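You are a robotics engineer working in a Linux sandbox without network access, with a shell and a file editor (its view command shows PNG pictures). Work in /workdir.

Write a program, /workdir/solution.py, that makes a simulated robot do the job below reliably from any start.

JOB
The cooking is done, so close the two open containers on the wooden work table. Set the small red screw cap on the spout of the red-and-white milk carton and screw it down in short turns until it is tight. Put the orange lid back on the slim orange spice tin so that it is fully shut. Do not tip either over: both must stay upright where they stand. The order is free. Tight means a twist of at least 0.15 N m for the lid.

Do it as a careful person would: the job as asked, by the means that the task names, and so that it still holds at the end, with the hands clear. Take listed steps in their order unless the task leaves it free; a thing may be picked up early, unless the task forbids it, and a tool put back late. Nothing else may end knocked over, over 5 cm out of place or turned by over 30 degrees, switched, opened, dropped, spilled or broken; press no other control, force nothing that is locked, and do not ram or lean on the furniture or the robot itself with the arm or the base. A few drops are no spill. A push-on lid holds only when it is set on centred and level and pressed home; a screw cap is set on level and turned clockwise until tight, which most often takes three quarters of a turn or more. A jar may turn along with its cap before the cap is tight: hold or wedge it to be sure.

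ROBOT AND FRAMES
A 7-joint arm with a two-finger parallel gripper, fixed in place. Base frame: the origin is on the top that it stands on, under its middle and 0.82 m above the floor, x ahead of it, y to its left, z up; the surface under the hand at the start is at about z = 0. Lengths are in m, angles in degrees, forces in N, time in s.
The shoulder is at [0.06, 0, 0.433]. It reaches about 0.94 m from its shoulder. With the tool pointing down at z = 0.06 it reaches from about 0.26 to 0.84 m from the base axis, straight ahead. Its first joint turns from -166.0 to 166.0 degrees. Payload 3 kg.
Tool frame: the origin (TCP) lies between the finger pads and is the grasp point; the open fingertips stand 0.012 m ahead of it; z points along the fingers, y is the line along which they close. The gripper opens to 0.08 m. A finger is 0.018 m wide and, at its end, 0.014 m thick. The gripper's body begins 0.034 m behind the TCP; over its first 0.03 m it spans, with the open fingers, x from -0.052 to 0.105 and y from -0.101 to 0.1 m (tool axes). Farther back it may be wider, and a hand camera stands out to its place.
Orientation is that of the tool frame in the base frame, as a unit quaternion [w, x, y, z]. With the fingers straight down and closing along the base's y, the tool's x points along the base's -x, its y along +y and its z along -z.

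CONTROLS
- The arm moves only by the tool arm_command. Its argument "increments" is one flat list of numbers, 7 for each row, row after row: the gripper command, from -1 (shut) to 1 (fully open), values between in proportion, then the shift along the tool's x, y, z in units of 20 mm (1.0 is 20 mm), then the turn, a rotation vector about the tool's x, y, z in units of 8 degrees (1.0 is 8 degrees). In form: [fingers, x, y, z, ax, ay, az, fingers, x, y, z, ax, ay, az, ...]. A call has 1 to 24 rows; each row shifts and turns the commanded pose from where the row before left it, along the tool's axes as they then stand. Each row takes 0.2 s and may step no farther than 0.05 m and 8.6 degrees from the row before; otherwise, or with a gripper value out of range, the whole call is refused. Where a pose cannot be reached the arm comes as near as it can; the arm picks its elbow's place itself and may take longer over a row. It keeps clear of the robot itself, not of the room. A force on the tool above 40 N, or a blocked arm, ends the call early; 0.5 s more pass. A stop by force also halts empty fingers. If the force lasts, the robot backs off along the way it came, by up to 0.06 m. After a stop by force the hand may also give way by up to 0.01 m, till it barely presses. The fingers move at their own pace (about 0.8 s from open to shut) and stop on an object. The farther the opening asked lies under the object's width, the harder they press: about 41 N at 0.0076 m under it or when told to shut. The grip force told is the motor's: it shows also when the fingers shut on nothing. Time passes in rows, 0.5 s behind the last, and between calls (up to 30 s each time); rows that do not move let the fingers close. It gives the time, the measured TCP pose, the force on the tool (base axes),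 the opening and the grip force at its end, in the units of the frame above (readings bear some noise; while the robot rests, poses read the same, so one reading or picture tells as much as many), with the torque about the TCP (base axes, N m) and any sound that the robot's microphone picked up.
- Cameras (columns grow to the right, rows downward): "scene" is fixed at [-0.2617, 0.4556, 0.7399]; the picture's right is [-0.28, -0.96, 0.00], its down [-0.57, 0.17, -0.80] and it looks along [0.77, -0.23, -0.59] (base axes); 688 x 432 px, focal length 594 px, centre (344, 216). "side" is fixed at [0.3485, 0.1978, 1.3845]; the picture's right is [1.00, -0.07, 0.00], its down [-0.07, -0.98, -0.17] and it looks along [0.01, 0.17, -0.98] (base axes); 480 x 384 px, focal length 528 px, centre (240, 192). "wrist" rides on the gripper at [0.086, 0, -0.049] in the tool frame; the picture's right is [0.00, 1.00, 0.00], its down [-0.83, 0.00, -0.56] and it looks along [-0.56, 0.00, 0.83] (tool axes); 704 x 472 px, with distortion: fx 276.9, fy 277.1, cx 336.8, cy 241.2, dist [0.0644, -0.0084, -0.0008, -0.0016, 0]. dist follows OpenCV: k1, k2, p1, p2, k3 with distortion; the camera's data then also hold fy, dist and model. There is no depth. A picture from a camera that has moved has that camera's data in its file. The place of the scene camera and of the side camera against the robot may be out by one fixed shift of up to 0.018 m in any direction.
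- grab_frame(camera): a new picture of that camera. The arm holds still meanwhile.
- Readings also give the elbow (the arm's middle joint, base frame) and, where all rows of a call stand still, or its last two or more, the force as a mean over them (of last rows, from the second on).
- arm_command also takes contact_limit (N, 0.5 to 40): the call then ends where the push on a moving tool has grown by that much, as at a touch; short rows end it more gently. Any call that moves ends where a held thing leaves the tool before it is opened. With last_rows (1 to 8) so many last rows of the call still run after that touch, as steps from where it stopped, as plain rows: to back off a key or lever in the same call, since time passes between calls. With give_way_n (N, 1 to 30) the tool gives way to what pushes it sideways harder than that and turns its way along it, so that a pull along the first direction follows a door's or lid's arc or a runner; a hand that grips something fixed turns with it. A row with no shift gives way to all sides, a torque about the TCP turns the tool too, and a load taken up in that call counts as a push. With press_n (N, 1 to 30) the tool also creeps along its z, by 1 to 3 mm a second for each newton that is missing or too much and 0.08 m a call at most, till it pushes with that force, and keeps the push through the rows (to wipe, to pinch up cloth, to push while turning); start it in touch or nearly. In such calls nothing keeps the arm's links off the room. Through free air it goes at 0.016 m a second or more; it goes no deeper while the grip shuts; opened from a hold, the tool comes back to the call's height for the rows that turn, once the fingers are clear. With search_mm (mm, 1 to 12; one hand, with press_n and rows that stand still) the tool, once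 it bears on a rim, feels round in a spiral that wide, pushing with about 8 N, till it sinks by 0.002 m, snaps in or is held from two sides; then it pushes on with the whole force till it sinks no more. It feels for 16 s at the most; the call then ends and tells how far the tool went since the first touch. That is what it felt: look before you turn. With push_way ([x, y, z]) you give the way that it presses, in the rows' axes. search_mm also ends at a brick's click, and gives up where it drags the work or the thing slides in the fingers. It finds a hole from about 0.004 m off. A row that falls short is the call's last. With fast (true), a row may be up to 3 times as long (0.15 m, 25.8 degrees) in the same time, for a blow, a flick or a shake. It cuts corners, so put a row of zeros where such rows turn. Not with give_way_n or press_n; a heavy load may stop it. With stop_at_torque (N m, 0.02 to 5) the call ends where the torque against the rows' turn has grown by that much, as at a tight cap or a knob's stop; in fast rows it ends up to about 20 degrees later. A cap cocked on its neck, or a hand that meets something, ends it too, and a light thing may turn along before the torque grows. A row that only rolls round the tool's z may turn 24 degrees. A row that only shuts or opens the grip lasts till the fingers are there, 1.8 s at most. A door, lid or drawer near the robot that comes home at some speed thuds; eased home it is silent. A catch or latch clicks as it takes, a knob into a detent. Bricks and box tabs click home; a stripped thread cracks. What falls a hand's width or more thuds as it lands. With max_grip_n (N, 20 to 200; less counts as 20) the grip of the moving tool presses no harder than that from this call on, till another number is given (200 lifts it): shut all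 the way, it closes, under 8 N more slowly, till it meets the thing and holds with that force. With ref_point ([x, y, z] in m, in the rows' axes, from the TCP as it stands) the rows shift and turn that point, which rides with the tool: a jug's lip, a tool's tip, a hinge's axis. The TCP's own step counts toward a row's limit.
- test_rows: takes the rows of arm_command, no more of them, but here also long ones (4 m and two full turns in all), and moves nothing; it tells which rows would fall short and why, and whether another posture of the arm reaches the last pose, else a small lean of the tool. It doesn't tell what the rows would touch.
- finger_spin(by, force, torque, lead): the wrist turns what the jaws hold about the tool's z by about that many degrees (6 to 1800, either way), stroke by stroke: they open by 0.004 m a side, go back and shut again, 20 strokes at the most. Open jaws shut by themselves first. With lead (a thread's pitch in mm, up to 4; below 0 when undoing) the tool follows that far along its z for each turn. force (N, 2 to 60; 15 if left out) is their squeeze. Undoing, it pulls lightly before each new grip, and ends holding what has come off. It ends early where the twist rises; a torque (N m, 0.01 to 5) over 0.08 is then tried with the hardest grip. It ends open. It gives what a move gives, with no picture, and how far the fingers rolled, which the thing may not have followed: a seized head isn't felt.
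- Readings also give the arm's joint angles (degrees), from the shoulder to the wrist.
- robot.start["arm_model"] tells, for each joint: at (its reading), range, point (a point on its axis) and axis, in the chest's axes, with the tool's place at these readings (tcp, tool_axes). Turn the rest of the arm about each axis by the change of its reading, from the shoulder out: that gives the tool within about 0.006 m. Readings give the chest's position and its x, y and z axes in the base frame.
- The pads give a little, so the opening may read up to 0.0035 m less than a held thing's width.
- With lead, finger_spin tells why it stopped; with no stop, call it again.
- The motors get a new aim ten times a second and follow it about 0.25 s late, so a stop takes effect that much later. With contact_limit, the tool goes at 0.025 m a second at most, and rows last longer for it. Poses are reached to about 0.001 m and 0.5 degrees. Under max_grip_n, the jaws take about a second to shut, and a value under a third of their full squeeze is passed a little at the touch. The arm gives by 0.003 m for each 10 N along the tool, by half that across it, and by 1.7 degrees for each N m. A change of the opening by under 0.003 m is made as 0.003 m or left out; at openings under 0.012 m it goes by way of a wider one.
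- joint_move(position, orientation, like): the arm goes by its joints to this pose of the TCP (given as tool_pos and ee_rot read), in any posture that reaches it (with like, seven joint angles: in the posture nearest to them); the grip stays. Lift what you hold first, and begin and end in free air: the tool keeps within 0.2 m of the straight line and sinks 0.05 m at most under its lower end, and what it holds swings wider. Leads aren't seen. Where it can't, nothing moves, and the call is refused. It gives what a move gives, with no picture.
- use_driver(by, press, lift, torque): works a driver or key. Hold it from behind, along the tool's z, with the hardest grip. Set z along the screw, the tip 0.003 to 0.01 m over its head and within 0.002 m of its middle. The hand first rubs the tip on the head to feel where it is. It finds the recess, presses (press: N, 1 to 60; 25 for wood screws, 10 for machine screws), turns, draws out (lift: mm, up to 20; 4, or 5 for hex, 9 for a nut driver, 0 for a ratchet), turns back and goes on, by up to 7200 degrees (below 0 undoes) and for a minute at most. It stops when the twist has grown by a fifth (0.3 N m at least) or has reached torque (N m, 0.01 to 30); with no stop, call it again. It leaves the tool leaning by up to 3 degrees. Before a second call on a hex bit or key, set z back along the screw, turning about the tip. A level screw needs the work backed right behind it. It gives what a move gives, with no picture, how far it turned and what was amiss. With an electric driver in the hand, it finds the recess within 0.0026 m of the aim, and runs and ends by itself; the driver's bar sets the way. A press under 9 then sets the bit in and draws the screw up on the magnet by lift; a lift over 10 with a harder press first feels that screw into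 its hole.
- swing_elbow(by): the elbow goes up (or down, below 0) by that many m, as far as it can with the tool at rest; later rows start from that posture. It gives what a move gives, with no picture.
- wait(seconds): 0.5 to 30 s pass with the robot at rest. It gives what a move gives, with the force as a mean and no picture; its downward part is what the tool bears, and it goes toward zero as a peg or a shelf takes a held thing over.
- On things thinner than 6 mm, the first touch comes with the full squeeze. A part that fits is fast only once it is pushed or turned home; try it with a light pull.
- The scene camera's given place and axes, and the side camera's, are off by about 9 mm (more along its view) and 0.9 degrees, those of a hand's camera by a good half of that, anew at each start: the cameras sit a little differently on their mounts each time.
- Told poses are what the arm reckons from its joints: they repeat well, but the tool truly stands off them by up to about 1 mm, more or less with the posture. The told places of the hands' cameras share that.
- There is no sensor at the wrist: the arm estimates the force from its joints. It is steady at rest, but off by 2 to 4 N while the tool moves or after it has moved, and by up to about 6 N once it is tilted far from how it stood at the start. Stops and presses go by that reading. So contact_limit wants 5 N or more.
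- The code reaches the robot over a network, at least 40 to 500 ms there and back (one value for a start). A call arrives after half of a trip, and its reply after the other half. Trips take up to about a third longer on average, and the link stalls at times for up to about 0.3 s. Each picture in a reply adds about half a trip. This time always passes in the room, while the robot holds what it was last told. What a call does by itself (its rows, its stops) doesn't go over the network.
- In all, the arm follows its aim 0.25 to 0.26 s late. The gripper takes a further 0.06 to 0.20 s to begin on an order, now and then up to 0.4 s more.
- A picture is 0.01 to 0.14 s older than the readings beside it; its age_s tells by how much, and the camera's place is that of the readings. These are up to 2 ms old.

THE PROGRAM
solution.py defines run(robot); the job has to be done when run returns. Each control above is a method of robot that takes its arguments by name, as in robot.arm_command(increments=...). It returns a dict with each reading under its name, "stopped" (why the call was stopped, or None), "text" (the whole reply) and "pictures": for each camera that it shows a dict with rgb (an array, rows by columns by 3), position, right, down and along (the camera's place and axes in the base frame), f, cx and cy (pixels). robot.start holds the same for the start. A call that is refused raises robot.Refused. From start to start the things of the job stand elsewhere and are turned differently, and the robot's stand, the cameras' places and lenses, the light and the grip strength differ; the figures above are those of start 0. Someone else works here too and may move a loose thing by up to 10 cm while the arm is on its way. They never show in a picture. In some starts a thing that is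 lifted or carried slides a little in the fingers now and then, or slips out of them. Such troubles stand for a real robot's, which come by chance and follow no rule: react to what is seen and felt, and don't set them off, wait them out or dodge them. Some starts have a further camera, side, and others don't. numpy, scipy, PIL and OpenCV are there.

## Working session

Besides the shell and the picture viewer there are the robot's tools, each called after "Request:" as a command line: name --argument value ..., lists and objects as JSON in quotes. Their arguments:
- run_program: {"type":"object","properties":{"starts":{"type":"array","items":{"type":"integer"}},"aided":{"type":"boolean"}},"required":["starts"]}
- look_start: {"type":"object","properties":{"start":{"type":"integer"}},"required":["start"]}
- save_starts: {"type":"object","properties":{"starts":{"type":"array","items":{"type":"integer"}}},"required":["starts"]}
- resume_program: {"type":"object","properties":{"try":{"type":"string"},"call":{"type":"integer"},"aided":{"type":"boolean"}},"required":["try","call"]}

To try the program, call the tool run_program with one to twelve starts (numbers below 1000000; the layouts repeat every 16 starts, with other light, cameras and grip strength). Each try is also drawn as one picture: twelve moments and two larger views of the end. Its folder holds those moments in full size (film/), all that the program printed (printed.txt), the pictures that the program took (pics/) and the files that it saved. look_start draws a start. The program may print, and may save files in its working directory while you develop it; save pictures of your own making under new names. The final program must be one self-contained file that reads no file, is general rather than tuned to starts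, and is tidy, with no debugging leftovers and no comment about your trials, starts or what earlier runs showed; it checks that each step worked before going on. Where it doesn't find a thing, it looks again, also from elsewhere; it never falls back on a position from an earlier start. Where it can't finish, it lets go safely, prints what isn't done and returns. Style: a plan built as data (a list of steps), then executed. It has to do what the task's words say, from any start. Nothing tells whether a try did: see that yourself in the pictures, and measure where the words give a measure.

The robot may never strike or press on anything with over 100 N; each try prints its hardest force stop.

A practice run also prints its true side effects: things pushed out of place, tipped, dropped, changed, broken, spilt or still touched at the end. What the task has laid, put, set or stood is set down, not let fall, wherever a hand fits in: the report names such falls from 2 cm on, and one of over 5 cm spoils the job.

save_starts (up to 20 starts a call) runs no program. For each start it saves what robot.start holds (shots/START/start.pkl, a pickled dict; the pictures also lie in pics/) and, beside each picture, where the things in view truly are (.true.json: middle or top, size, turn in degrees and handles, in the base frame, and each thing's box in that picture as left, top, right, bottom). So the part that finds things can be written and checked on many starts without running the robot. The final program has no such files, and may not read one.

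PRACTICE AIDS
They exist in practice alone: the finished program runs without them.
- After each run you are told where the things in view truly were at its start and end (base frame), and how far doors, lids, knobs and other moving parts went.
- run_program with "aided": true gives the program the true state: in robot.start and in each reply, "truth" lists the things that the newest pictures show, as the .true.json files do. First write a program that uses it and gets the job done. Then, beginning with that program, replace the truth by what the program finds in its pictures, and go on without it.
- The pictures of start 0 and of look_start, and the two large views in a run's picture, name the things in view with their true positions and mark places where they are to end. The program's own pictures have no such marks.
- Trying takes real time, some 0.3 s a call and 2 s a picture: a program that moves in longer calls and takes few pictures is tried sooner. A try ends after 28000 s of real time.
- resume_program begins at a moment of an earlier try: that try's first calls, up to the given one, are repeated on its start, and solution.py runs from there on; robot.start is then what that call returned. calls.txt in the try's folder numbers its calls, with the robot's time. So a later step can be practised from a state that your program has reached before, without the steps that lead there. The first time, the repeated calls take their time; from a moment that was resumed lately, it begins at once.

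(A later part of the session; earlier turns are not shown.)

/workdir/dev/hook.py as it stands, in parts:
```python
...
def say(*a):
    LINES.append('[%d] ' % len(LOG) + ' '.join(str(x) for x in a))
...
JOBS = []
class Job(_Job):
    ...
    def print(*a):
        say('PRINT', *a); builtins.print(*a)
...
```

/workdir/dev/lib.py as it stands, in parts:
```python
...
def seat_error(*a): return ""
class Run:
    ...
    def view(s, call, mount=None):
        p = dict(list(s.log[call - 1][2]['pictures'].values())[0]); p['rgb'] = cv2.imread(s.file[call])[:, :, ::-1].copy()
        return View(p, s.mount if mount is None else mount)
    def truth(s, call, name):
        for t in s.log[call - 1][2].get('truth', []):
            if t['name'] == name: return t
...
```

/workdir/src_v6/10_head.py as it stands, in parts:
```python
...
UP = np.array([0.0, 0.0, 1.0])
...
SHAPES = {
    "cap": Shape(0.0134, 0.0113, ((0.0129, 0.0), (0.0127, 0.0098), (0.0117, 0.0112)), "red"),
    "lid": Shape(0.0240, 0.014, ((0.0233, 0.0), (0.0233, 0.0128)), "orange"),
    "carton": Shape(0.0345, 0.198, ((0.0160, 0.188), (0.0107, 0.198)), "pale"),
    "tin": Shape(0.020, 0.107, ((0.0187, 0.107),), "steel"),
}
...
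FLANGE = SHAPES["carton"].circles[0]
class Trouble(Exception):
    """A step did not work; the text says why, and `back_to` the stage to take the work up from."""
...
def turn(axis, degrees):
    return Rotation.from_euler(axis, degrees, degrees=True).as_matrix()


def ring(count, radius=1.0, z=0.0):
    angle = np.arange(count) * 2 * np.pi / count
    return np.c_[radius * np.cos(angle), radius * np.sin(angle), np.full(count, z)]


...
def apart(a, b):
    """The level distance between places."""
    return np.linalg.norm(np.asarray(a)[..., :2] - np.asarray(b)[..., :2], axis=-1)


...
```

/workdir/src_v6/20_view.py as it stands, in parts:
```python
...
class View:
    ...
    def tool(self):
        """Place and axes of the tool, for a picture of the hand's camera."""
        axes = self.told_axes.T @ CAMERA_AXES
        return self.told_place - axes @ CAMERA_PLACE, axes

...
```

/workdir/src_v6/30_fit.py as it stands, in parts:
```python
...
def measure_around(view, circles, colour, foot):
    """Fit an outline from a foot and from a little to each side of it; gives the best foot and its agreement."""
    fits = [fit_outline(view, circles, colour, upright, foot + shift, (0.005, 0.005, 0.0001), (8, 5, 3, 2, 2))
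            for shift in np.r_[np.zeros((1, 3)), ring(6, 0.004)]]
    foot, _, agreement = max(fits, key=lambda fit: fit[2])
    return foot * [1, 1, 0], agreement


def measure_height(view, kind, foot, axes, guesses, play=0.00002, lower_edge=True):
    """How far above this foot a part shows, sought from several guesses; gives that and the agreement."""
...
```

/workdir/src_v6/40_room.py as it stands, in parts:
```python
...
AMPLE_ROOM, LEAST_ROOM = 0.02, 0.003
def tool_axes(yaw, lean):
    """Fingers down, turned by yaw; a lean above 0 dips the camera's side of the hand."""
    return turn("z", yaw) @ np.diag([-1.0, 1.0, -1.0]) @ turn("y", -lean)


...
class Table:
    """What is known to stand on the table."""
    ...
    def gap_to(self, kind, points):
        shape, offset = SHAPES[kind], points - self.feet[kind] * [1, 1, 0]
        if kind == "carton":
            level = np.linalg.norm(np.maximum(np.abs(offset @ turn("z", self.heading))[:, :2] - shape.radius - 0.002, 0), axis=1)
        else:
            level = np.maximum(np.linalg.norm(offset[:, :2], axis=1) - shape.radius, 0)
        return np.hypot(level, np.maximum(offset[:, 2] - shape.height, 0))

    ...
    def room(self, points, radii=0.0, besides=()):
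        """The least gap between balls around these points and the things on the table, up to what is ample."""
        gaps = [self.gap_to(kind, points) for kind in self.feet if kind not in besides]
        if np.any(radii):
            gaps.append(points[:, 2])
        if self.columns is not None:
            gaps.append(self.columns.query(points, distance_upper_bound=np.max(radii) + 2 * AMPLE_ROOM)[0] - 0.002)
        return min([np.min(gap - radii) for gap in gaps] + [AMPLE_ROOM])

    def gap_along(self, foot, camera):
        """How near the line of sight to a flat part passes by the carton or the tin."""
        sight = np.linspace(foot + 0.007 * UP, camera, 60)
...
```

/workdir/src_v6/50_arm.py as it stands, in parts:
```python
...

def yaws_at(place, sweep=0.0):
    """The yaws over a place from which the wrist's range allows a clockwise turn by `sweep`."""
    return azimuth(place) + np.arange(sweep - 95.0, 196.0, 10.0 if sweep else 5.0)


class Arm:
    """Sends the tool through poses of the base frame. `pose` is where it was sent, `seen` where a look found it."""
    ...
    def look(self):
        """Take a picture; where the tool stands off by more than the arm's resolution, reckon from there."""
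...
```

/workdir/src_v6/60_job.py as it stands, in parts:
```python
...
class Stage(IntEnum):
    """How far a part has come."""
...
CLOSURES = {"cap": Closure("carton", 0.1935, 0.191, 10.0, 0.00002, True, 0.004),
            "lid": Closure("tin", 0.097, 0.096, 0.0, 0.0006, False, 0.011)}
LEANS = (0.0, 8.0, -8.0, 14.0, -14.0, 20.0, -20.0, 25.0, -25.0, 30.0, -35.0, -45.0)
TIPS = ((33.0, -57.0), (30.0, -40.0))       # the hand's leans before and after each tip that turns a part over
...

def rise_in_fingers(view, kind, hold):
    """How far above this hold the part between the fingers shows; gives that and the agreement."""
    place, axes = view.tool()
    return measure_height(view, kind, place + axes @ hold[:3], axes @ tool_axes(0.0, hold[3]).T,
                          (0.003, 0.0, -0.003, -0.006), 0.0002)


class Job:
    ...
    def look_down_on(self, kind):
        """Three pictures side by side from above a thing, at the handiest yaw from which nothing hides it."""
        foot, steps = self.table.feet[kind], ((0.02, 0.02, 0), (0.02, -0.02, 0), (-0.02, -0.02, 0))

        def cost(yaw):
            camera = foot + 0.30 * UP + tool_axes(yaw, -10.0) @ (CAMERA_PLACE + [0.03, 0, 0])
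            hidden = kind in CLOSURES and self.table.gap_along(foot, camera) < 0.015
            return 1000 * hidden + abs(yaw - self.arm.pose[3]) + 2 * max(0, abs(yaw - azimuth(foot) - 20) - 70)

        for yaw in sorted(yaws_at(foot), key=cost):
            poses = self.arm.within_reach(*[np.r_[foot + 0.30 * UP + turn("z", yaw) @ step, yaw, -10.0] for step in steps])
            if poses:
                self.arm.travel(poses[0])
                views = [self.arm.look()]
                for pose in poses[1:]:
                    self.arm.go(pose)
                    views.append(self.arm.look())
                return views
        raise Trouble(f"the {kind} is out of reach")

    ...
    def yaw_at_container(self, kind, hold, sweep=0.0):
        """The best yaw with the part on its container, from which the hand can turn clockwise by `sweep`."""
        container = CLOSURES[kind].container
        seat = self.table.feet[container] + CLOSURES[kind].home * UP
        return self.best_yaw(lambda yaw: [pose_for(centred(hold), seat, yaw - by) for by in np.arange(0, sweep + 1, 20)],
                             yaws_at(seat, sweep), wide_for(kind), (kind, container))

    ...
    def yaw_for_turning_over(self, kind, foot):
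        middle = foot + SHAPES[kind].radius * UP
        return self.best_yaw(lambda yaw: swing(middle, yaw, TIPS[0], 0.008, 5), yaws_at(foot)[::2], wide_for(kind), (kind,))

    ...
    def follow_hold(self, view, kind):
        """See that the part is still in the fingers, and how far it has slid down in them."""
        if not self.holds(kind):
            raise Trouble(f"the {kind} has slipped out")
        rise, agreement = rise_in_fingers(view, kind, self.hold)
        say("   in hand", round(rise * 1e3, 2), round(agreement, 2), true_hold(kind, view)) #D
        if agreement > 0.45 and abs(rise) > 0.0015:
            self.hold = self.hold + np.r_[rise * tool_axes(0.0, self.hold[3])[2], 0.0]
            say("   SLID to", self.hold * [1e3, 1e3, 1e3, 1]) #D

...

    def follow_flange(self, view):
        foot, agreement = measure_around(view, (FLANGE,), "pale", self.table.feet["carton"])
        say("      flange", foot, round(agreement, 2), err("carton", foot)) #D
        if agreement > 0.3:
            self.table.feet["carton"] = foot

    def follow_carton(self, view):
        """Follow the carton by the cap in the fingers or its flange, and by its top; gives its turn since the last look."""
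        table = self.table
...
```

```bash
cd /workdir && for d in runs/016_start5 runs/024_start9 runs/025_start18 runs/025_start20 runs/025_start22 runs/030_start48; do echo == $d; grep -B3 -A3 -m2 "stopped.*left the tool" $d/dbg.txt | cut -c1-260; done; cat dev/x_drop.py
```

```text
== runs/016_start5
[166]    swing to [47.5, -20.1, 23.0, 159.4, 2.9, 44.8, -46.7] [  0.1979   0.3238   0.3    113.3568  -7.8381]
[168]    in hand [-1.0087  0.1136 18.8807 -6.974 ] 0.8 true mid [-1.7 -0.4 13.8] tilt 0
[168]    close carton [ 0.1972  0.3214 -0.    ] 1.0 err [ 0.2 -0.6] tool [  0.1955   0.323    0.2549 113.3838  -7.7987]
[171]    stopped: stopped in row 6: the held thing left the tool; the commanded pose is now the measured one [0.1969, 0.3232, 0.2189] [  0.1965   0.3229   0.2118 113.4626  -7.9981] [0.4, -1.7, 1.3]
[173]    stopped: stopped in row 6: the force on the tool changed by as much as was asked; the commanded pose now lies on the row's line, as far along as the tool got [0.1974, 0.3239, 0.2179] [  0.1965   0.3229   0.2118 113.4626  -7.9981] [-0.8, -1.0, 1.6]
[175]    lowered [0.0006 0.0011 0.1992] [-0.8, -1.0, 1.6] part [0.197, 0.322, 0.199] tilt 0 cont [0.197, 0.322] yaw -152.0 tilt 0 rel -69.0 [42.6, -4.6, 26.3, 161.4, -7.6, 28.5, -37.9]
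[177] PRINT Could not set the cap on the spout: the cap has slipped out
== runs/024_start9
[41]    recognise lid 0.95 [ 0.4147  0.4448 -0.    ] 0.89 err [-2.3 -0.2]
[42]    HEARD thud
[42]    TRUE MOVE lid [0.423 0.285 0.253] -> [0.385 0.203 0.006] tilt 180
[42]    stopped: stopped in row 1: the held thing left the tool; the commanded pose is now the measured one [0.4232, 0.2884, 0.2702] [  0.4223   0.2878   0.254   63.9854 -24.9783] [0.6, 2.3, 0.6]
[43] PRINT Could not set the cap on the spout: the arm did not get there: stopped in row 1: the held thing left the tool; the commanded pose is now the measured one
[47]       flange [ 0.4209  0.2834 -0.    ] 1.0 err [-0.1 -0.6]
[47]       underside 0.1964 0.48 0.0 part [0.385, 0.203, 0.006] tilt 180 cont [0.421, 0.284] yaw 86.0 tilt 0 rel -27.0
[49]       flange [ 0.421   0.2835 -0.    ] 1.0 err [ 0.  -0.5]
== runs/025_start18
[243]    close lid [ 0.4521  0.4807 -0.    ] 0.33 err [-0.9 -0.3] tool [ 0.4515  0.4807  0.013  76.6159  0.004 ]
[244]    grip 0.0486 41.8
[245]    hold [-0.3369 -0.     13.0206  0.0135] true mid [-0.5 -0.3  6. ] tilt 0 [38.9, 56.9, 10.9, 100.7, -21.6, 24.6, -11.9]
[246]    stopped: stopped in row 8: the held thing left the tool; the commanded pose is now the measured one [0.4525, 0.4817, 0.168] [ 0.4519  0.4809  0.27   76.6165  0.    ] [-1.0, -1.0, 0.6]
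[247] PRINT Could not pick up the lid: the arm did not get there: stopped in row 8: the held thing left the tool; the commanded pose is now the measured one
[250] STEP pick up the lid 244.9
[250]   look for lid from [  0.3286   0.3499   0.42    46.7978 -10.    ]
[252]    recognise tin 0.98 [0.6112 0.474  0.    ] 0.84 err [-7.8 -5. ]
== runs/025_start20
[205]    hold [ 0.2507 -0.     13.5943  0.2638] true mid [ 0.1 -0.2  6.6] tilt 0 [42.4, 51.7, 6.8, 112.3, -17.4, 16.8, -14.0]
[206]    HEARD thud
[206]    TRUE MOVE cinnamon tin lid [0.417 0.446 0.007] -> [0.417 0.446 0.017] tilt 0
[206]    stopped: stopped in row 13: the held thing left the tool; the commanded pose is now the measured one [0.4172, 0.4456, 0.2583] [ 0.4173  0.4458  0.27   76.854   0.    ] [1.2, -0.3, -0.7]
[207]    TRUE MOVE cinnamon tin lid [0.417 0.446 0.017] -> [0.417 0.446 0.007] tilt 0
[207] PRINT Could not pick up the lid: the arm did not get there: stopped in row 13: the held thing left the tool; the commanded pose is now the measured one
[210] STEP pick up the lid 251.9
[210]   look for lid from [  0.328    0.3504   0.42    46.8916 -10.    ]
[212]    recognise tin 1.0 [0.2989 0.3874 0.    ] 0.79 err [0.9 0.4]
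== runs/025_start22
[39]   set on: room 0.02 yaw 20.6604468843989
[40]    HEARD thud
[40]    TRUE MOVE lid [ 0.42  -0.068  0.26 ] -> [ 0.488 -0.148  0.015] tilt 121
[40]    stopped: stopped in row 11: the held thing left the tool; the commanded pose is now the measured one [0.3263, -0.052, 0.2703] [  0.3212  -0.0505   0.27    20.6604 -25.1886] [1.0, 1.7, 2.1]
[41]    TRUE MOVE lid [ 0.488 -0.148  0.015] -> [ 0.536 -0.171  0.035] tilt 103
[41] PRINT Could not set the cap on the spout: the arm did not get there: stopped in row 11: the held thing left the tool; the commanded pose is now the measured one
[42]    TRUE MOVE lid [ 0.536 -0.171  0.035] -> [ 0.572 -0.189  0.008] tilt 170
[45]       flange [ 0.3157 -0.0524  0.    ] 0.98 err [-0.3 -0.4]
[45]       underside 0.1963 0.49 0.0 part [0.573, -0.19, 0.006] tilt 180 cont [0.316, -0.052] yaw -6.0 tilt 0 rel 26.0
== runs/030_start48
[55]    close cap [ 0.365   0.4196 -0.    ] 0.47 err [-0.   0.6] tool [ 0.3652  0.4195  0.0133 79.2975 -0.1059]
[56]    grip 0.0262 23.3
[57]    hold [-0.085   0.     13.462  -0.0927] true mid [0.5 0.1 7.5] tilt 0 [73.6, 49.6, -13.4, 120.4, 43.5, 14.8, -57.0]
[58]    stopped: stopped in row 4: the held thing left the tool; the commanded pose is now the measured one [0.3643, 0.4193, 0.0802] [ 0.3646  0.4197  0.27   79.137   0.    ] [-1.3, 1.2, 1.0]
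[59] PRINT Could not pick up the cap: the arm did not get there: stopped in row 4: the held thing left the tool; the commanded pose is now the measured one
[62] STEP see that the cap lies right side up 93.2
[62]   look for cap from [  0.3148   0.3623   0.42    49.0152 -10.    ]
[63]    swing from [98.6, -15.5, -41.7, 131.2, -9.2, 70.7, 13.6] [  0.3148   0.3623   0.42    49.0152 -10.    ]

# practice only: lets each part fall once at a random point of its way, to exercise the recovery
_send = Arm.send
DROP = {}
def send(self, poses, **options):
    job = JOBS[-1] if JOBS else None
    kind = job and next((k for k in CLOSURES if job.stage[k] == Stage.HELD), None)
    if kind and kind not in job.table.feet and self.opening == 0 and len(poses) > 1:
        rng = np.random.default_rng(int(abs(self.pose[0]) * 1e7) % 100000)
        left = DROP.setdefault(kind, int(rng.integers(4, 27)))
        if 0 <= left < len(poses) or (left >= 0 and poses[-1][2] < poses[0][2] - 0.005):
            left = min(left, len(poses) - 1)
            DROP[kind] = -1
            rows, pose, axes = [], self.pose, self.axes
            todo = list(poses[max(0, left - 20):left + 3]) if left <= 20 else None
            for i, p in enumerate(todo):
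                a = tool_axes(*p[3:])
                rows += [(2 * SHAPES[kind].radius + 0.006) / 0.04 - 1 if i >= left else -1, *((p - pose)[:3] @ axes / 0.02), *(Rotation.from_matrix(axes.T @ a).as_rotvec(degrees=True) / 8)]
                pose, axes = p, a
            self.robot.arm_command(increments=[round(float(x), 5) for x in rows])
            self.pose, self.axes = pose, axes
            say('   FORCED DROP', kind, 'at', poses[left])
            _send(self, [pose], max_grip_n=200)
            self.reading = dict(self.reading, stopped='the held thing left the tool')
            self.look()
            return False
        if left >= 0: DROP[kind] = left - len(poses)
    return _send(self, poses, **options)
Arm.send = send
```

```bash
cd /workdir && python - <<'E'
import re
def sub(path, old, new):
    s=open(path).read(); assert s.count(old)==1,(path,old,s.count(old)); open(path,'w').write(s.replace(old,new))
J='src/60_job.py'
sub(J,'''def rise_in_fingers(view, kind, hold):
    """How far above this hold the part between the fingers shows; gives that and the agreement."""
    place, axes = view.tool()
    return measure_height(view, kind, place + axes @ hold[:3], axes @ tool_axes(0.0, hold[3]).T,
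                          (0.003, 0.0, -0.003, -0.006), 0.0002)
''','''def rise_in_fingers(view, kind, hold, cant=0.0):
    """How far above this hold the part between the fingers shows, if canted so far; gives that and the agreement."""
    place, axes = view.tool()
    return measure_height(view, kind, place + axes @ hold[:3], axes @ tool_axes(0.0, hold[3]).T @ turn("x", cant),
                          (0.003, 0.0, -0.003, -0.006), 0.0002)
''')
sub(J,'''        """See that the part is still in the fingers, and how far it has slid down in them."""''','''        """See that the part is still square in the fingers, and how far it has slid down in them."""''')
sub(J,'''        if agreement > 0.45 and abs(rise) > 0.0015:''','''        if any(rise_in_fingers(view, kind, self.hold, cant)[1] > max(agreement + 0.25, 0.65) for cant in (-11, 11)):
            raise Trouble(f"the {kind} sits askew in the fingers", Stage.LOOSE)
        if agreement > 0.45 and abs(rise) > 0.0015:''')
sub(J,'''    def follow_flange(self, view):
        foot, agreement = measure_around(view, (FLANGE,), "pale", self.table.feet["carton"])
''','''    def follow_flange(self, view):
        """Measure the carton by the flange under its cap; where that fits badly, it may have been drawn aside."""
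        foot, agreement = measure_around(view, (FLANGE,), "pale", self.table.feet["carton"])
        if agreement < 0.55:
            aside = max((measure_around(view, (FLANGE,), "pale", self.table.feet["carton"] + shift)
                         for shift in ring(6, 0.009)), key=lambda fit: fit[1])
            foot, agreement = aside if aside[1] > 0.55 else (foot, agreement)
''')
sub(J,"25.0, -25.0, 30.0,","25.0, -25.0, 27.0, 30.0,")
sub(J,"yaws_at(foot)[::2]","yaws_at(foot, step=10.0)")
sub(J,"yaws_at(seat, sweep)","yaws_at(seat, sweep, 10.0 if sweep else 5.0)")
sub(J,"sorted(yaws_at(foot), key=cost)","sorted(yaws_at(foot, step=5.0), key=cost)")
sub('src/50_arm.py','''def yaws_at(place, sweep=0.0):''','''def yaws_at(place, sweep=0.0, step=2.5):''')
sub('src/50_arm.py','''196.0, 10.0 if sweep else 5.0)''','''196.0, step)''')
sub('src/40_room.py','''        gaps = [self.gap_to(kind, points) for kind in self.feet if kind not in besides]
        if np.any(radii):
            gaps.append(points[:, 2])
        if self.columns is not None:
            gaps.append(self.columns.query(points, distance_upper_bound=np.max(radii) + 2 * AMPLE_ROOM)[0] - 0.002)
        return min([np.min(gap - radii) for gap in gaps] + [AMPLE_ROOM])
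''','''        gaps = [self.gap_to(kind, points) for kind in self.feet if kind not in besides]
        if np.any(radii):
            gaps.append(points[:, 2])
        least = min([np.min(gap - radii) for gap in gaps] + [AMPLE_ROOM])
        if least > 0 and self.columns is not None:
            gaps = self.columns.query(points, distance_upper_bound=np.max(radii) + least + 0.002)[0] - 0.002
            least = min(least, np.min(gaps - radii))
        return least
''')
E
cat > dev/t_roll.py <<'E'
import sys,re; sys.path.insert(0,'/workdir/dev')
from lib import *
for d in sorted(glob.glob('/workdir/runs/030*')+glob.glob('/workdir/runs/029*')):
    r=Run(d); kind='cap'; hold=None
    for l in open(d+'/dbg.txt'):
        if 'STEP find the tin' in l: kind='lid'
        m=re.search(r'(?:hold|SLID to) \[([^\]]*)\]',l)
        if m: hold=np.array(m.group(1).split(),float)/[1e3,1e3,1e3,1]
        m=re.match(r'\[(\d+)\]\s+in hand',l)
        if m:
            c=int(m.group(1)); v=r.view(c)
            out=np.array([rise_in_fingers(v,kind,hold,c)[1] for c in (0,-11,11)])
            if out[0]<0.75 or out.max()>out[0]+0.03: print(d[-11:],c,kind,out.round(2),l.strip()[-12:])
E
python dev/t_roll.py
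cat > dev/t_fl.py <<'E'
import sys,re,time; sys.path.insert(0,'/workdir/dev')
from lib import *
class J(Job):
    def __init__(s): s.table=Table()
for d in sorted(glob.glob('/workdir/runs/030*')+glob.glob('/workdir/runs/029*')):
    r=Run(d); last=None
    for l in open(d+'/dbg.txt'):
        m=re.match(r'\[(\d+)\]\s+flange \[([^\]]*)\] ([\d.]+)',l)
        if m:
            c=int(m.group(1)); f=np.array(m.group(2).split(),float); a=float(m.group(3))
            if a<0.55:
                j=J(); j.table.feet['carton']=f if last is None else last; t=time.time(); j.follow_flange(r.view(c)); tr=r.truth(c,'milk carton')
                print(d[-11:],c,a,tr and ((j.table.feet['carton'][:2]-tr['centre'][:2])*1e3).round(1),round(time.time()-t,1))
            if a>0.3: last=f
E
python dev/t_fl.py
```

```text
029_start38 61 cap [0.67 0.33 0.43] 11.1] tilt 0
029_start46 161 lid [0.72 0.41 0.37]  8. ] tilt 0
030_start54 277 lid [0.39 0.68 0.  ] 6.8] tilt 11
030_start54 289 lid [0.42 0.68 0.  ] 7.1] tilt 11
030_start59 330 lid [0.56 0.49 0.54]  8.3] tilt 0
030_start62 43 cap [0.57 0.31 0.48]  9.2] tilt 0
030_start62 247 lid [0.54 0.46 0.  ]  7.7] tilt 0
029_start33 203 0.23 [-0.5 -0.5] 0.1
029_start33 205 0.24 [-0.6 -0.6] 0.1
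029_start33 207 0.19 [-0.6 -0.4] 0.1
029_start33 215 0.2 [-0.4 -0.9] 0.1
029_start33 246 0.31 [-0.7  0.1] 0.1
029_start33 248 0.24 [-0.6 -0.2] 0.1
029_start34 79 0.38 [0.3 0.5] 0.6
029_start35 104 0.46 [0.1 0.6] 0.6
029_start36 120 0.54 [-0.4  0.7] 0.6
029_start37 79 0.5 [0.8 0.1] 0.6
029_start38 171 0.48 [-0.3 -0.2] 0.7
029_start38 254 0.54 [-0.6 -0.2] 0.1
029_start38 305 0.53 [ 0.5 -0.5] 0.1
029_start38 334 0.46 [ 0.4 -0.5] 0.7
029_start39 117 0.48 [-0.3  0.4] 0.6
029_start41 99 0.51 [ 0.9 -0. ] 0.5
029_start46 48 0.21 [ 0.3 -1.1] 0.1
030_start48 99 0.31 [0.8 1.8] 0.7
030_start49 86 0.47 [-0.4  0.5] 0.6
030_start51 54 0.5 [1.  0.3] 0.6
030_start54 219 0.51 [-0.2  0.3] 0.7
030_start54 245 0.53 [ 0.5 -0.7] 0.7
030_start55 74 0.52 [-0.1 -0.3] 0.6
030_start56 73 0.54 [ 0.1 -0. ] 0.6
030_start57 70 0.51 [0.2 0.4] 0.6
030_start58 70 0.38 [-0.3  0.2] 0.7
030_start59 52 0.5 [0.4 1.1] 0.8
030_start59 190 0.27 [ 9.8 -3.7] 0.9
030_start59 192 0.24 [0.1 0.2] 0.8
030_start59 194 0.26 [-0.   0.6] 0.7
030_start59 202 0.39 [-0.2  0.5] 0.7
030_start59 204 0.28 [-0.2  0.7] 0.9
030_start59 206 0.33 [-0.2  0.7] 0.8
030_start62 53 0.49 [-0.3  0.1] 0.7
030_start63 92 0.47 [-1.  -0.2] 0.8
```

```bash
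cd /workdir && python - <<'E'
def sub(path, old, new):
    s=open(path).read(); assert s.count(old)==1,(path,old,s.count(old)); open(path,'w').write(s.replace(old,new))
J='src/60_job.py'
sub(J,'''    place, axes = view.tool()
    return measure_height(view, kind, place + axes @ hold[:3], axes @ tool_axes(0.0, hold[3]).T @ turn("x", cant),
                          (0.003, 0.0, -0.003, -0.006), 0.0002)
''','''    place, axes = view.tool()
    level = axes @ tool_axes(0.0, hold[3]).T
    canted = level @ turn("x", cant)
    foot = place + axes @ hold[:3] + (level - canted) @ UP * SHAPES[kind].height / 2
    return measure_height(view, kind, foot, canted, (0.003, 0.0, -0.003, -0.006), 0.0002)
''')
E
python dev/t_roll.py
cat > dev/x_drop2.py <<'E'

# practice only: lets each part fall once just over its container, to exercise the recovery
_send = Arm.send
DROP = {}
def send(self, poses, **options):
    job = JOBS[-1] if JOBS else None
    kind = job and next((k for k in CLOSURES if job.stage[k] == Stage.HELD), None)
    cont = kind and job.table.feet.get(CLOSURES[kind].container)
    if kind and cont is not None and kind not in job.table.feet and self.opening == 0 and len(poses) > 1 and kind not in DROP:
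        rng = np.random.default_rng(int(abs(cont[0]) * 1e7) % 100000)
        zdrop = DROP.setdefault(kind + 'z', SHAPES[CLOSURES[kind].container].height + 0.013 + rng.uniform(0.005, 0.05))
        below = [i for i, p in enumerate(poses) if p[2] < zdrop and apart(p, cont) < 0.02]
        if below and poses[-1][2] < self.pose[2]:
            left = below[0]; DROP[kind] = 1
            rows, pose, axes = [], self.pose, self.axes
            for i, p in enumerate(list(poses[:left + 1]) + [poses[left]] * 2):
                a = tool_axes(*p[3:])
                rows += [(2 * SHAPES[kind].radius + 0.006) / 0.04 - 1 if i >= left else -1, *((p - pose)[:3] @ axes / 0.02), *(Rotation.from_matrix(axes.T @ a).as_rotvec(degrees=True) / 8)]
                pose, axes = p, a
            self.robot.arm_command(increments=[round(float(x), 5) for x in rows])
            self.pose, self.axes = pose, axes
            say('   FORCED DROP', kind, 'at', poses[left])
            _send(self, [pose], max_grip_n=200)
            self.reading = dict(self.reading, stopped='the held thing left the tool')
            self.look()
            say('   FORCED DROP result', seat_error(kind))
            return False
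    return _send(self, poses, **options)
Arm.send = send
E
./build.sh dev dev/x_drop2.py
```

```text
029_start38 61 cap [0.67 0.57 0.33] 11.1] tilt 0
029_start46 161 lid [0.72 0.49 0.41]  8. ] tilt 0
029_start47 66 cap [0.91 0.95 0.88]  7.8] tilt 0
030_start54 277 lid [0.39 0.86 0.  ] 6.8] tilt 11
030_start54 289 lid [0.42 0.86 0.32] 7.1] tilt 11
030_start59 330 lid [0.56 0.51 0.41]  8.3] tilt 0
030_start62 43 cap [0.57 0.36 0.48]  9.2] tilt 0
030_start62 247 lid [0.54 0.   0.33]  7.7] tilt 0
1519 solution.py
```

Request:
run_program --starts '[8,10,13,17,19,27,28,40]' --aided true

```text
start 8: the program ran to its end; ended at 558 s after 418 calls; force stops 0; side effects: none; picture: runs/033_start8/film.png
truly, at the start (base frame, m): milk carton middle [0.211, 0.299, 0.099], turned -161.0 degrees; cinnamon tin middle [0.535, 0.544, 0.054], turned 160.0 degrees; lid middle [0.375, 0.262, 0.006], turned 135.0 degrees; cinnamon tin lid middle [0.453, 0.481, 0.007], turned 135.0 degrees
truly, at the end (base frame, m): milk carton middle [0.211, 0.299, 0.099], turned -161.0 degrees; cinnamon tin middle [0.534, 0.545, 0.054], turned 161.0 degrees; cinnamon tin lid middle [0.534, 0.545, 0.103], turned 120.0 degrees; chocolate box middle [0.689, 0.385, 0.05], turned -127.0 degrees; noodle box middle [0.781, 0.463, 0.06], turned -141.0 degrees; green-banded coffee cup middle [0.574, 0.239, 0.029], turned 165.0 degrees; lid middle [0.211, 0.299, 0.196], turned -31.0 degrees
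Could not set the cap on the spout: the arm did not get there: the held thing left the tool
Could not set the lid on the tin: the arm did not get there: the held thing left the tool
Both containers are closed.

start 10: the program ran to its end; ended at 544 s after 487 calls; force stops 0; side effects: none; picture: runs/033_start10/film.png
truly, at the start (base frame, m): milk carton middle [0.334, 0.202, 0.099], turned 4.0 degrees; cinnamon tin middle [0.615, 0.515, 0.054], turned -111.0 degrees; coffee mill wheel middle [0.669, -0.047, 0.183], turned to 0.0 degrees (shut 0.0, open 360.0); unshelled almond middle [0.453, 0.069, 0.015], turned -135.0 degrees; unshelled almond middle [0.425, 0.095, 0.015], turned -137.0 degrees; unshelled almond middle [0.416, 0.034, 0.015], turned -131.0 degrees; unshelled almond middle [0.401, 0.117, 0.015], turned -131.0 degrees; unshelled almond middle [0.393, 0.059, 0.015], turned -145.0 degrees; glazed bowl middle [0.506, 0.202, 0.025], turned -42.0 degrees; almond basket middle [0.392, 0.06, 0.015], turned -135.0 degrees; unshelled almond middle [0.367, 0.083, 0.015], turned -131.0 degrees; unshelled almond middle [0.384, -0.001, 0.015], turned -143.0 degrees; unshelled almond middle [0.36, 0.026, 0.015], turned -143.0 degrees; unshelled almond middle [0.335, 0.052, 0.015], turned -126.0 degrees; green-banded coffee cup middle [0.609, 0.275, 0.029], turned 165.0 degrees; lid middle [0.41, 0.297, 0.006], turned 135.0 degrees
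truly, at the end (base frame, m): milk carton middle [0.334, 0.202, 0.099], turned 4.0 degrees; cinnamon tin middle [0.616, 0.51, 0.054], turned -122.0 degrees; cinnamon tin lid middle [0.616, 0.51, 0.103], turned 56.0 degrees; chocolate box middle [0.725, 0.421, 0.05], turned -127.0 degrees; noodle box middle [0.817, 0.499, 0.06], turned -141.0 degrees; green-banded coffee cup middle [0.609, 0.275, 0.029], turned 165.0 degrees; brass weight middle [0.849, 0.304, 0.018], turned -135.0 degrees; brass weight middle [0.824, 0.279, 0.014], turned -135.0 degrees; brass weight middle [0.88, 0.336, 0.022], turned -135.0 degrees; lid middle [0.334, 0.205, 0.2], turned 123.0 degrees; glazed bowl middle [0.506, 0.202, 0.025], turned -42.0 degrees; brass weight middle [0.919, 0.375, 0.03], turned -135.0 degrees
truly, parts that move: coffee mill wheel turns from 0 (shut) to 360 (open) degrees: 0 at the start, 0 to 0 on the way, 0 at the end; almond cracker lever turns from 0 (shut) to 80 (open) degrees: -0 at the start, -0 to -0 on the way, -0 at the end; citrus press lever turns from 0 (shut) to 80 (open) degrees: -0 at the start, -0 to -0 on the way, -0 at the end
Could not set the cap on the spout: the arm did not get there: the held thing left the tool
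Could not see that the cap lies right side up: the cap is nowhere to be seen
Could not see that the cap lies right side up: the cap is nowhere to be seen
Could not see that the cap lies right side up: the cap is nowhere to be seen
Could not see that the cap lies right side up: the cap is nowhere to be seen
Could not see that the cap lies right side up: the cap is nowhere to be seen
Could not set the lid on the tin: the arm did not get there: the held thing left the tool
Could not press the lid home: the lid does not snap on
Not done: see that the cap lies right side up; bring the cap into the open; pick up the cap; set the cap on the spout; screw the cap tight; check the cap

start 13: the program ran to its end; ended at 275 s after 271 calls; force stops 0; side effects: none; picture: runs/033_start13/film.png
truly, at the start (base frame, m): milk carton middle [0.314, 0.373, 0.099], turned -85.0 degrees; cinnamon tin middle [0.458, 0.432, 0.054], turned 161.0 degrees; coffee mill wheel middle [0.669, -0.047, 0.183], turned to 0.0 degrees (shut 0.0, open 360.0); glazed bowl middle [0.506, 0.202, 0.025], turned -42.0 degrees; unshelled almond middle [0.425, 0.095, 0.015], turned -137.0 degrees; unshelled almond middle [0.453, 0.069, 0.015], turned -135.0 degrees; unshelled almond middle [0.401, 0.117, 0.015], turned -131.0 degrees; unshelled almond middle [0.393, 0.059, 0.015], turned -145.0 degrees; unshelled almond middle [0.416, 0.034, 0.015], turned -131.0 degrees; unshelled almond middle [0.367, 0.083, 0.015], turned -131.0 degrees; almond basket middle [0.392, 0.06, 0.015], turned -135.0 degrees; green-banded coffee cup middle [0.609, 0.275, 0.029], turned 165.0 degrees; unshelled almond middle [0.36, 0.026, 0.015], turned -143.0 degrees; unshelled almond middle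 [0.335, 0.052, 0.015], turned -126.0 degrees; unshelled almond middle [0.384, -0.001, 0.015], turned -143.0 degrees; lid middle [0.41, 0.297, 0.006], turned 135.0 degrees
truly, at the end (base frame, m): milk carton middle [0.314, 0.373, 0.099], turned -85.0 degrees; cinnamon tin middle [0.458, 0.432, 0.054], turned 160.0 degrees; lid middle [0.321, 0.376, 0.199], turned -113.0 degrees; cinnamon tin lid middle [0.458, 0.432, 0.103], turned -30.0 degrees; green-banded coffee cup middle [0.609, 0.275, 0.029], turned 165.0 degrees; glazed bowl middle [0.506, 0.202, 0.025], turned -42.0 degrees; chocolate box middle [0.725, 0.421, 0.05], turned -127.0 degrees; unshelled almond middle [0.401, 0.117, 0.015], turned -131.0 degrees; left table drawer middle [0.499, 0.398, -0.13], slid to 0.0 (shut 0.0, open 0.328); noodle box middle [0.817, 0.499, 0.06], turned -141.0 degrees; unshelled almond middle [0.425, 0.095, 0.015], turned -137.0 degrees
truly, parts that move: coffee mill wheel turns from 0 (shut) to 360 (open) degrees: 0 at the start, 0 to 0 on the way, 0 at the end; left table drawer slides from 0 (shut) to 328 (open) mm: 0 at the start, 0 to 0 on the way, 0 at the end; almond cracker lever turns from 0 (shut) to 80 (open) degrees: -0 at the start, -0 to -0 on the way, -0 at the end
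Could not set the cap on the spout: the arm did not get there: the held thing left the tool
Could not screw the cap tight: the cap does not sit on the carton
Could not see that the cap lies right side up: the cap is nowhere to be seen
Could not see that the cap lies right side up: the cap is nowhere to be seen
Could not see that the cap lies right side up: the cap is nowhere to be seen
Could not see that the cap lies right side up: the cap is nowhere to be seen
Could not set the lid on the tin: the arm did not get there: the held thing left the tool
Not done: see that the cap lies right side up; bring the cap into the open; pick up the cap; set the cap on the spout; screw the cap tight; check the cap

start 17: the program ran to its end; ended at 434 s after 306 calls; force stops 0; side effects: milk/cap on the floor; picture: runs/033_start17/film.png
truly, at the start (base frame, m): milk carton middle [0.229, 0.286, 0.099], turned 59.0 degrees; cinnamon tin middle [0.535, 0.547, 0.054], turned -53.0 degrees; coffee mill wheel middle [0.633, -0.082, 0.183], turned to 0.0 degrees (shut 0.0, open 360.0); glazed bowl middle [0.47, 0.166, 0.025], turned -42.0 degrees; green-banded coffee cup middle [0.574, 0.239, 0.029], turned 165.0 degrees; unshelled almond middle [0.389, 0.06, 0.015], turned -137.0 degrees; unshelled almond middle [0.418, 0.034, 0.015], turned -135.0 degrees; unshelled almond middle [0.366, 0.082, 0.015], turned -131.0 degrees; unshelled almond middle [0.358, 0.024, 0.015], turned -145.0 degrees; unshelled almond middle [0.331, 0.048, 0.015], turned -131.0 degrees; unshelled almond middle [0.38, -0.001, 0.015], turned -131.0 degrees; lid middle [0.375, 0.262, 0.006], turned 135.0 degrees; almond basket middle [0.357, 0.025, 0.015], turned -135.0 degrees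; unshelled almond middle [0.325, -0.009, 0.015], turned -143.0 degrees; unshelled almond middle [0.299, 0.017, 0.015], turned -126.0 degrees; unshelled almond middle [0.348, -0.036, 0.015], turned -143.0 degrees
truly, at the end (base frame, m): milk carton middle [0.229, 0.286, 0.099], turned 59.0 degrees; cinnamon tin middle [0.533, 0.547, 0.054], turned -53.0 degrees; cinnamon tin lid middle [0.533, 0.547, 0.103], turned 135.0 degrees; chocolate box middle [0.689, 0.385, 0.05], turned -127.0 degrees; noodle box middle [0.781, 0.463, 0.06], turned -141.0 degrees; green-banded coffee cup middle [0.574, 0.239, 0.029], turned 165.0 degrees
truly, parts that move: coffee mill wheel turns from 0 (shut) to 360 (open) degrees: 0 at the start, 0 to 0 on the way, 0 at the end; left table drawer slides from 0 (shut) to 328 (open) mm: 0 at the start, 0 to 0 on the way, 0 at the end; almond cracker lever turns from 0 (shut) to 80 (open) degrees: -0 at the start, -0 to -0 on the way, -0 at the end; citrus press lever turns from 0 (shut) to 80 (open) degrees: -0 at the start, -0 to -0 on the way, -0 at the end
Could not set the cap on the spout: the arm did not get there: the held thing left the tool
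Could not see that the cap lies right side up: the cap is nowhere to be seen
Could not see that the cap lies right side up: the cap is nowhere to be seen
Could not see that the cap lies right side up: the cap is nowhere to be seen
Could not see that the cap lies right side up: the cap is nowhere to be seen
Could not see that the cap lies right side up: the cap is nowhere to be seen
Could not set the lid on the tin: the arm did not get there: the held thing left the tool
Not done: see that the cap lies right side up; bring the cap into the open; pick up the cap; set the cap on the spout; screw the cap tight; check the cap

start 19: the program ran to its end; ended at 278 s after 175 calls; force stops 0; side effects: none; picture: runs/033_start19/film.png
truly, at the start (base frame, m): milk carton middle [0.583, 0.389, 0.099], turned 117.0 degrees; cinnamon tin middle [0.498, 0.348, 0.054], turned -32.0 degrees; coffee mill wheel middle [0.598, -0.117, 0.183], turned to 0.0 degrees (shut 0.0, open 360.0); right balance pan middle [0.809, -0.004, 0.112], slid to -0.0 (shut -0.012, open 0.012); unshelled almond middle [0.382, -0.002, 0.015], turned -135.0 degrees; glazed bowl middle [0.435, 0.131, 0.025], turned -42.0 degrees; almond cracker lever middle [0.492, -0.379, 0.231], turned to -0.0 degrees (shut 0.0, open 80.0); unshelled almond middle [0.354, 0.025, 0.015], turned -137.0 degrees; unshelled almond middle [0.345, -0.036, 0.015], turned -131.0 degrees; green-banded coffee cup middle [0.538, 0.204, 0.029], turned 165.0 degrees; unshelled almond middle [0.322, -0.012, 0.015], turned -145.0 degrees; unshelled almond middle [0.33, 0.047, 0.015], turned -131.0 degrees; almond basket middle [0.322, -0.011, 0.015], turned -135.0 degrees; unshelled almond middle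 [0.313, -0.072, 0.015], turned -143.0 degrees; unshelled almond middle [0.296, 0.012, 0.015], turned -131.0 degrees; unshelled almond middle [0.29, -0.045, 0.015], turned -143.0 degrees
truly, at the end (base frame, m): milk carton middle [0.583, 0.389, 0.099], turned 117.0 degrees; cinnamon tin middle [0.496, 0.347, 0.054], turned -29.0 degrees; cinnamon tin lid middle [0.496, 0.347, 0.103], turned 68.0 degrees; chocolate box middle [0.654, 0.35, 0.05], turned -127.0 degrees; lid middle [0.554, 0.331, 0.006], turned -172.0 degrees; green-banded coffee cup middle [0.538, 0.204, 0.029], turned 165.0 degrees; noodle box middle [0.746, 0.428, 0.06], turned -141.0 degrees; glazed bowl middle [0.435, 0.131, 0.025], turned -42.0 degrees; brass weight middle [0.753, 0.209, 0.014], turned -135.0 degrees; brass weight middle [0.778, 0.233, 0.018], turned -135.0 degrees; brass weight middle [0.81, 0.265, 0.022], turned -135.0 degrees; left table drawer middle [0.429, 0.327, -0.13], slid to 0.0 (shut 0.0, open 0.328); unshelled almond middle [0.33, 0.047, 0.015], turned -131.0 degrees
truly, parts that move: coffee mill wheel turns from 0 (shut) to 360 (open) degrees: 0 at the start, 0 to 0 on the way, 0 at the end; right balance pan slides from -12 (shut) to 12 (open) mm: -0 at the start, -0 to -0 on the way, -0 at the end; almond cracker lever turns from 0 (shut) to 80 (open) degrees: -0 at the start, -0 to -0 on the way, -0 at the end; left table drawer slides from 0 (shut) to 328 (open) mm: 0 at the start, 0 to 0 on the way, 0 at the end
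Could not set the cap on the spout: the arm did not get there: the held thing left the tool
Could not see that the cap lies right side up: there is no room to turn the cap over
Could not see that the cap lies right side up: there is no room to turn the cap over
Could not see that the cap lies right side up: there is no room to turn the cap over
Could not see that the cap lies right side up: there is no room to turn the cap over
Could not see that the cap lies right side up: there is no room to turn the cap over
Could not set the lid on the tin: the arm did not get there: the held thing left the tool
Not done: see that the cap lies right side up; bring the cap into the open; pick up the cap; set the cap on the spout; screw the cap tight; check the cap

start 27: the program ran to its end; ended at 633 s after 476 calls; force stops 0; side effects: none; picture: runs/033_start27/film.png
truly, at the start (base frame, m): milk carton middle [0.385, 0.484, 0.099], turned -102.0 degrees; cinnamon tin middle [0.467, 0.427, 0.054], turned 126.0 degrees; lid middle [0.41, 0.297, 0.006], turned 135.0 degrees; glazed bowl middle [0.506, 0.202, 0.025], turned -42.0 degrees; unshelled almond middle [0.401, 0.117, 0.015], turned -131.0 degrees; green-banded coffee cup middle [0.609, 0.275, 0.029], turned 165.0 degrees; unshelled almond middle [0.425, 0.095, 0.015], turned -137.0 degrees; unshelled almond middle [0.367, 0.083, 0.015], turned -131.0 degrees; unshelled almond middle [0.453, 0.069, 0.015], turned -135.0 degrees; unshelled almond middle [0.393, 0.059, 0.015], turned -145.0 degrees; almond basket middle [0.392, 0.06, 0.015], turned -135.0 degrees; cinnamon tin lid middle [0.488, 0.516, 0.007], turned 135.0 degrees; unshelled almond middle [0.335, 0.052, 0.015], turned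 -126.0 degrees; unshelled almond middle [0.416, 0.034, 0.015], turned -131.0 degrees
truly, at the end (base frame, m): milk carton middle [0.385, 0.48, 0.099], turned -102.0 degrees; cinnamon tin middle [0.465, 0.426, 0.054], turned 125.0 degrees; lid middle [0.385, 0.48, 0.196], turned -113.0 degrees; cinnamon tin lid middle [0.465, 0.426, 0.103], turned 57.0 degrees; green-banded coffee cup middle [0.609, 0.275, 0.029], turned 165.0 degrees; chocolate box middle [0.725, 0.421, 0.05], turned -127.0 degrees; glazed bowl middle [0.506, 0.202, 0.025], turned -42.0 degrees; unshelled almond middle [0.401, 0.117, 0.015], turned -131.0 degrees; noodle box middle [0.817, 0.499, 0.06], turned -141.0 degrees; left table drawer middle [0.499, 0.398, -0.13], slid to 0.0 (shut 0.0, open 0.328); unshelled almond middle [0.425, 0.095, 0.015], turned -137.0 degrees
truly, parts that move: left table drawer slides from 0 (shut) to 328 (open) mm: 0 at the start, 0 to 0 on the way, 0 at the end
Could not set the cap on the spout: the arm did not get there: the held thing left the tool
Could not set the lid on the tin: the arm did not get there: the held thing left the tool
Both containers are closed.

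start 28: the program ran to its end; ended at 460 s after 315 calls; force stops 0; side effects: milk/cap on the floor; milk/cap was dropped, not set down; picture: runs/033_start28/film.png
truly, at the start (base frame, m): milk carton middle [0.372, 0.416, 0.099], turned 138.0 degrees; cinnamon tin middle [0.504, 0.651, 0.054], turned -53.0 degrees; coffee mill wheel middle [0.669, -0.047, 0.183], turned to 0.0 degrees (shut 0.0, open 360.0); unshelled almond middle [0.453, 0.069, 0.015], turned -135.0 degrees; unshelled almond middle [0.416, 0.034, 0.015], turned -131.0 degrees; unshelled almond middle [0.425, 0.095, 0.015], turned -137.0 degrees; unshelled almond middle [0.393, 0.059, 0.015], turned -145.0 degrees; unshelled almond middle [0.401, 0.117, 0.015], turned -131.0 degrees; unshelled almond middle [0.384, -0.001, 0.015], turned -143.0 degrees; almond basket middle [0.392, 0.06, 0.015], turned -135.0 degrees; unshelled almond middle [0.367, 0.083, 0.015], turned -131.0 degrees; unshelled almond middle [0.36, 0.026, 0.015], turned -143.0 degrees; glazed bowl middle [0.506, 0.202, 0.025], turned -42.0 degrees; unshelled almond middle [0.335, 0.052, 0.015], turned -126.0 degrees; almond cracker lever middle [0.563, -0.309, 0.231], turned to -0.0 degrees (shut 0.0, open 80.0); small clay dish middle [0.262, -0.035, 0.015], turned 135.0 degrees
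truly, at the end (base frame, m): milk carton middle [0.372, 0.416, 0.099], turned 138.0 degrees; cinnamon tin middle [0.503, 0.649, 0.054], turned -53.0 degrees; cinnamon tin lid middle [0.503, 0.649, 0.103], turned 8.0 degrees; chocolate box middle [0.725, 0.421, 0.05], turned -127.0 degrees; noodle box middle [0.817, 0.499, 0.06], turned -141.0 degrees
truly, parts that move: coffee mill wheel turns from 0 (shut) to 360 (open) degrees: 0 at the start, 0 to 0 on the way, 0 at the end; almond cracker lever turns from 0 (shut) to 80 (open) degrees: -0 at the start, -0 to -0 on the way, -0 at the end; left table drawer slides from 0 (shut) to 328 (open) mm: 0 at the start, 0 to 0 on the way, 0 at the end
Could not set the cap on the spout: the arm did not get there: the held thing left the tool
Could not see that the cap lies right side up: the cap is nowhere to be seen
Could not see that the cap lies right side up: the cap is nowhere to be seen
Could not see that the cap lies right side up: the cap is nowhere to be seen
Could not see that the cap lies right side up: the cap is nowhere to be seen
Could not see that the cap lies right side up: the cap is nowhere to be seen
Could not set the lid on the tin: the arm did not get there: the held thing left the tool
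Not done: see that the cap lies right side up; bring the cap into the open; pick up the cap; set the cap on the spout; screw the cap tight; check the cap

start 40: the program ran to its end; ended at 364 s after 363 calls; force stops 0; side effects: none; picture: runs/033_start40/film.png
truly, at the start (base frame, m): milk carton middle [0.211, 0.299, 0.099], turned -161.0 degrees; cinnamon tin middle [0.535, 0.544, 0.054], turned 160.0 degrees; coffee mill wheel middle [0.633, -0.082, 0.183], turned to 0.0 degrees (shut 0.0, open 360.0); glazed bowl middle [0.47, 0.166, 0.025], turned -42.0 degrees; unshelled almond middle [0.418, 0.034, 0.015], turned -135.0 degrees; unshelled almond middle [0.389, 0.06, 0.015], turned -137.0 degrees; unshelled almond middle [0.366, 0.082, 0.015], turned -131.0 degrees; green-banded coffee cup middle [0.574, 0.239, 0.029], turned 165.0 degrees; unshelled almond middle [0.358, 0.024, 0.015], turned -145.0 degrees; unshelled almond middle [0.38, -0.001, 0.015], turned -131.0 degrees; unshelled almond middle [0.331, 0.048, 0.015], turned -131.0 degrees; almond basket middle [0.357, 0.025, 0.015], turned -135.0 degrees; lid middle [0.375, 0.262, 0.006], turned 135.0 degrees; unshelled almond middle [0.325, -0.009, 0.015], turned -143.0 degrees; unshelled almond middle [0.348, -0.036, 0.015], turned -143.0 degrees; unshelled almond middle [0.299, 0.017, 0.015], turned -126.0 degrees
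truly, at the end (base frame, m): milk carton middle [0.21, 0.299, 0.099], turned -161.0 degrees; cinnamon tin middle [0.533, 0.543, 0.054], turned 161.0 degrees; cinnamon tin lid middle [0.533, 0.543, 0.103], turned 119.0 degrees; chocolate box middle [0.689, 0.385, 0.05], turned -127.0 degrees; noodle box middle [0.781, 0.463, 0.06], turned -141.0 degrees; green-banded coffee cup middle [0.574, 0.239, 0.029], turned 165.0 degrees; lid middle [0.21, 0.299, 0.196], turned -168.0 degrees
truly, parts that move: coffee mill wheel turns from 0 (shut) to 360 (open) degrees: 0 at the start, 0 to 0 on the way, 0 at the end; left table drawer slides from 0 (shut) to 328 (open) mm: 0 at the start, 0 to 0 on the way, 0 at the end
Could not pick up the cap: the arm did not get there: stopped in row 6: the arm was blocked (forearm on something outside); the commanded pose is now the measured one
Could not set the cap on the spout: the arm did not get there: the held thing left the tool
Could not set the lid on the tin: the arm did not get there: the held thing left the tool
Both containers are closed.
```

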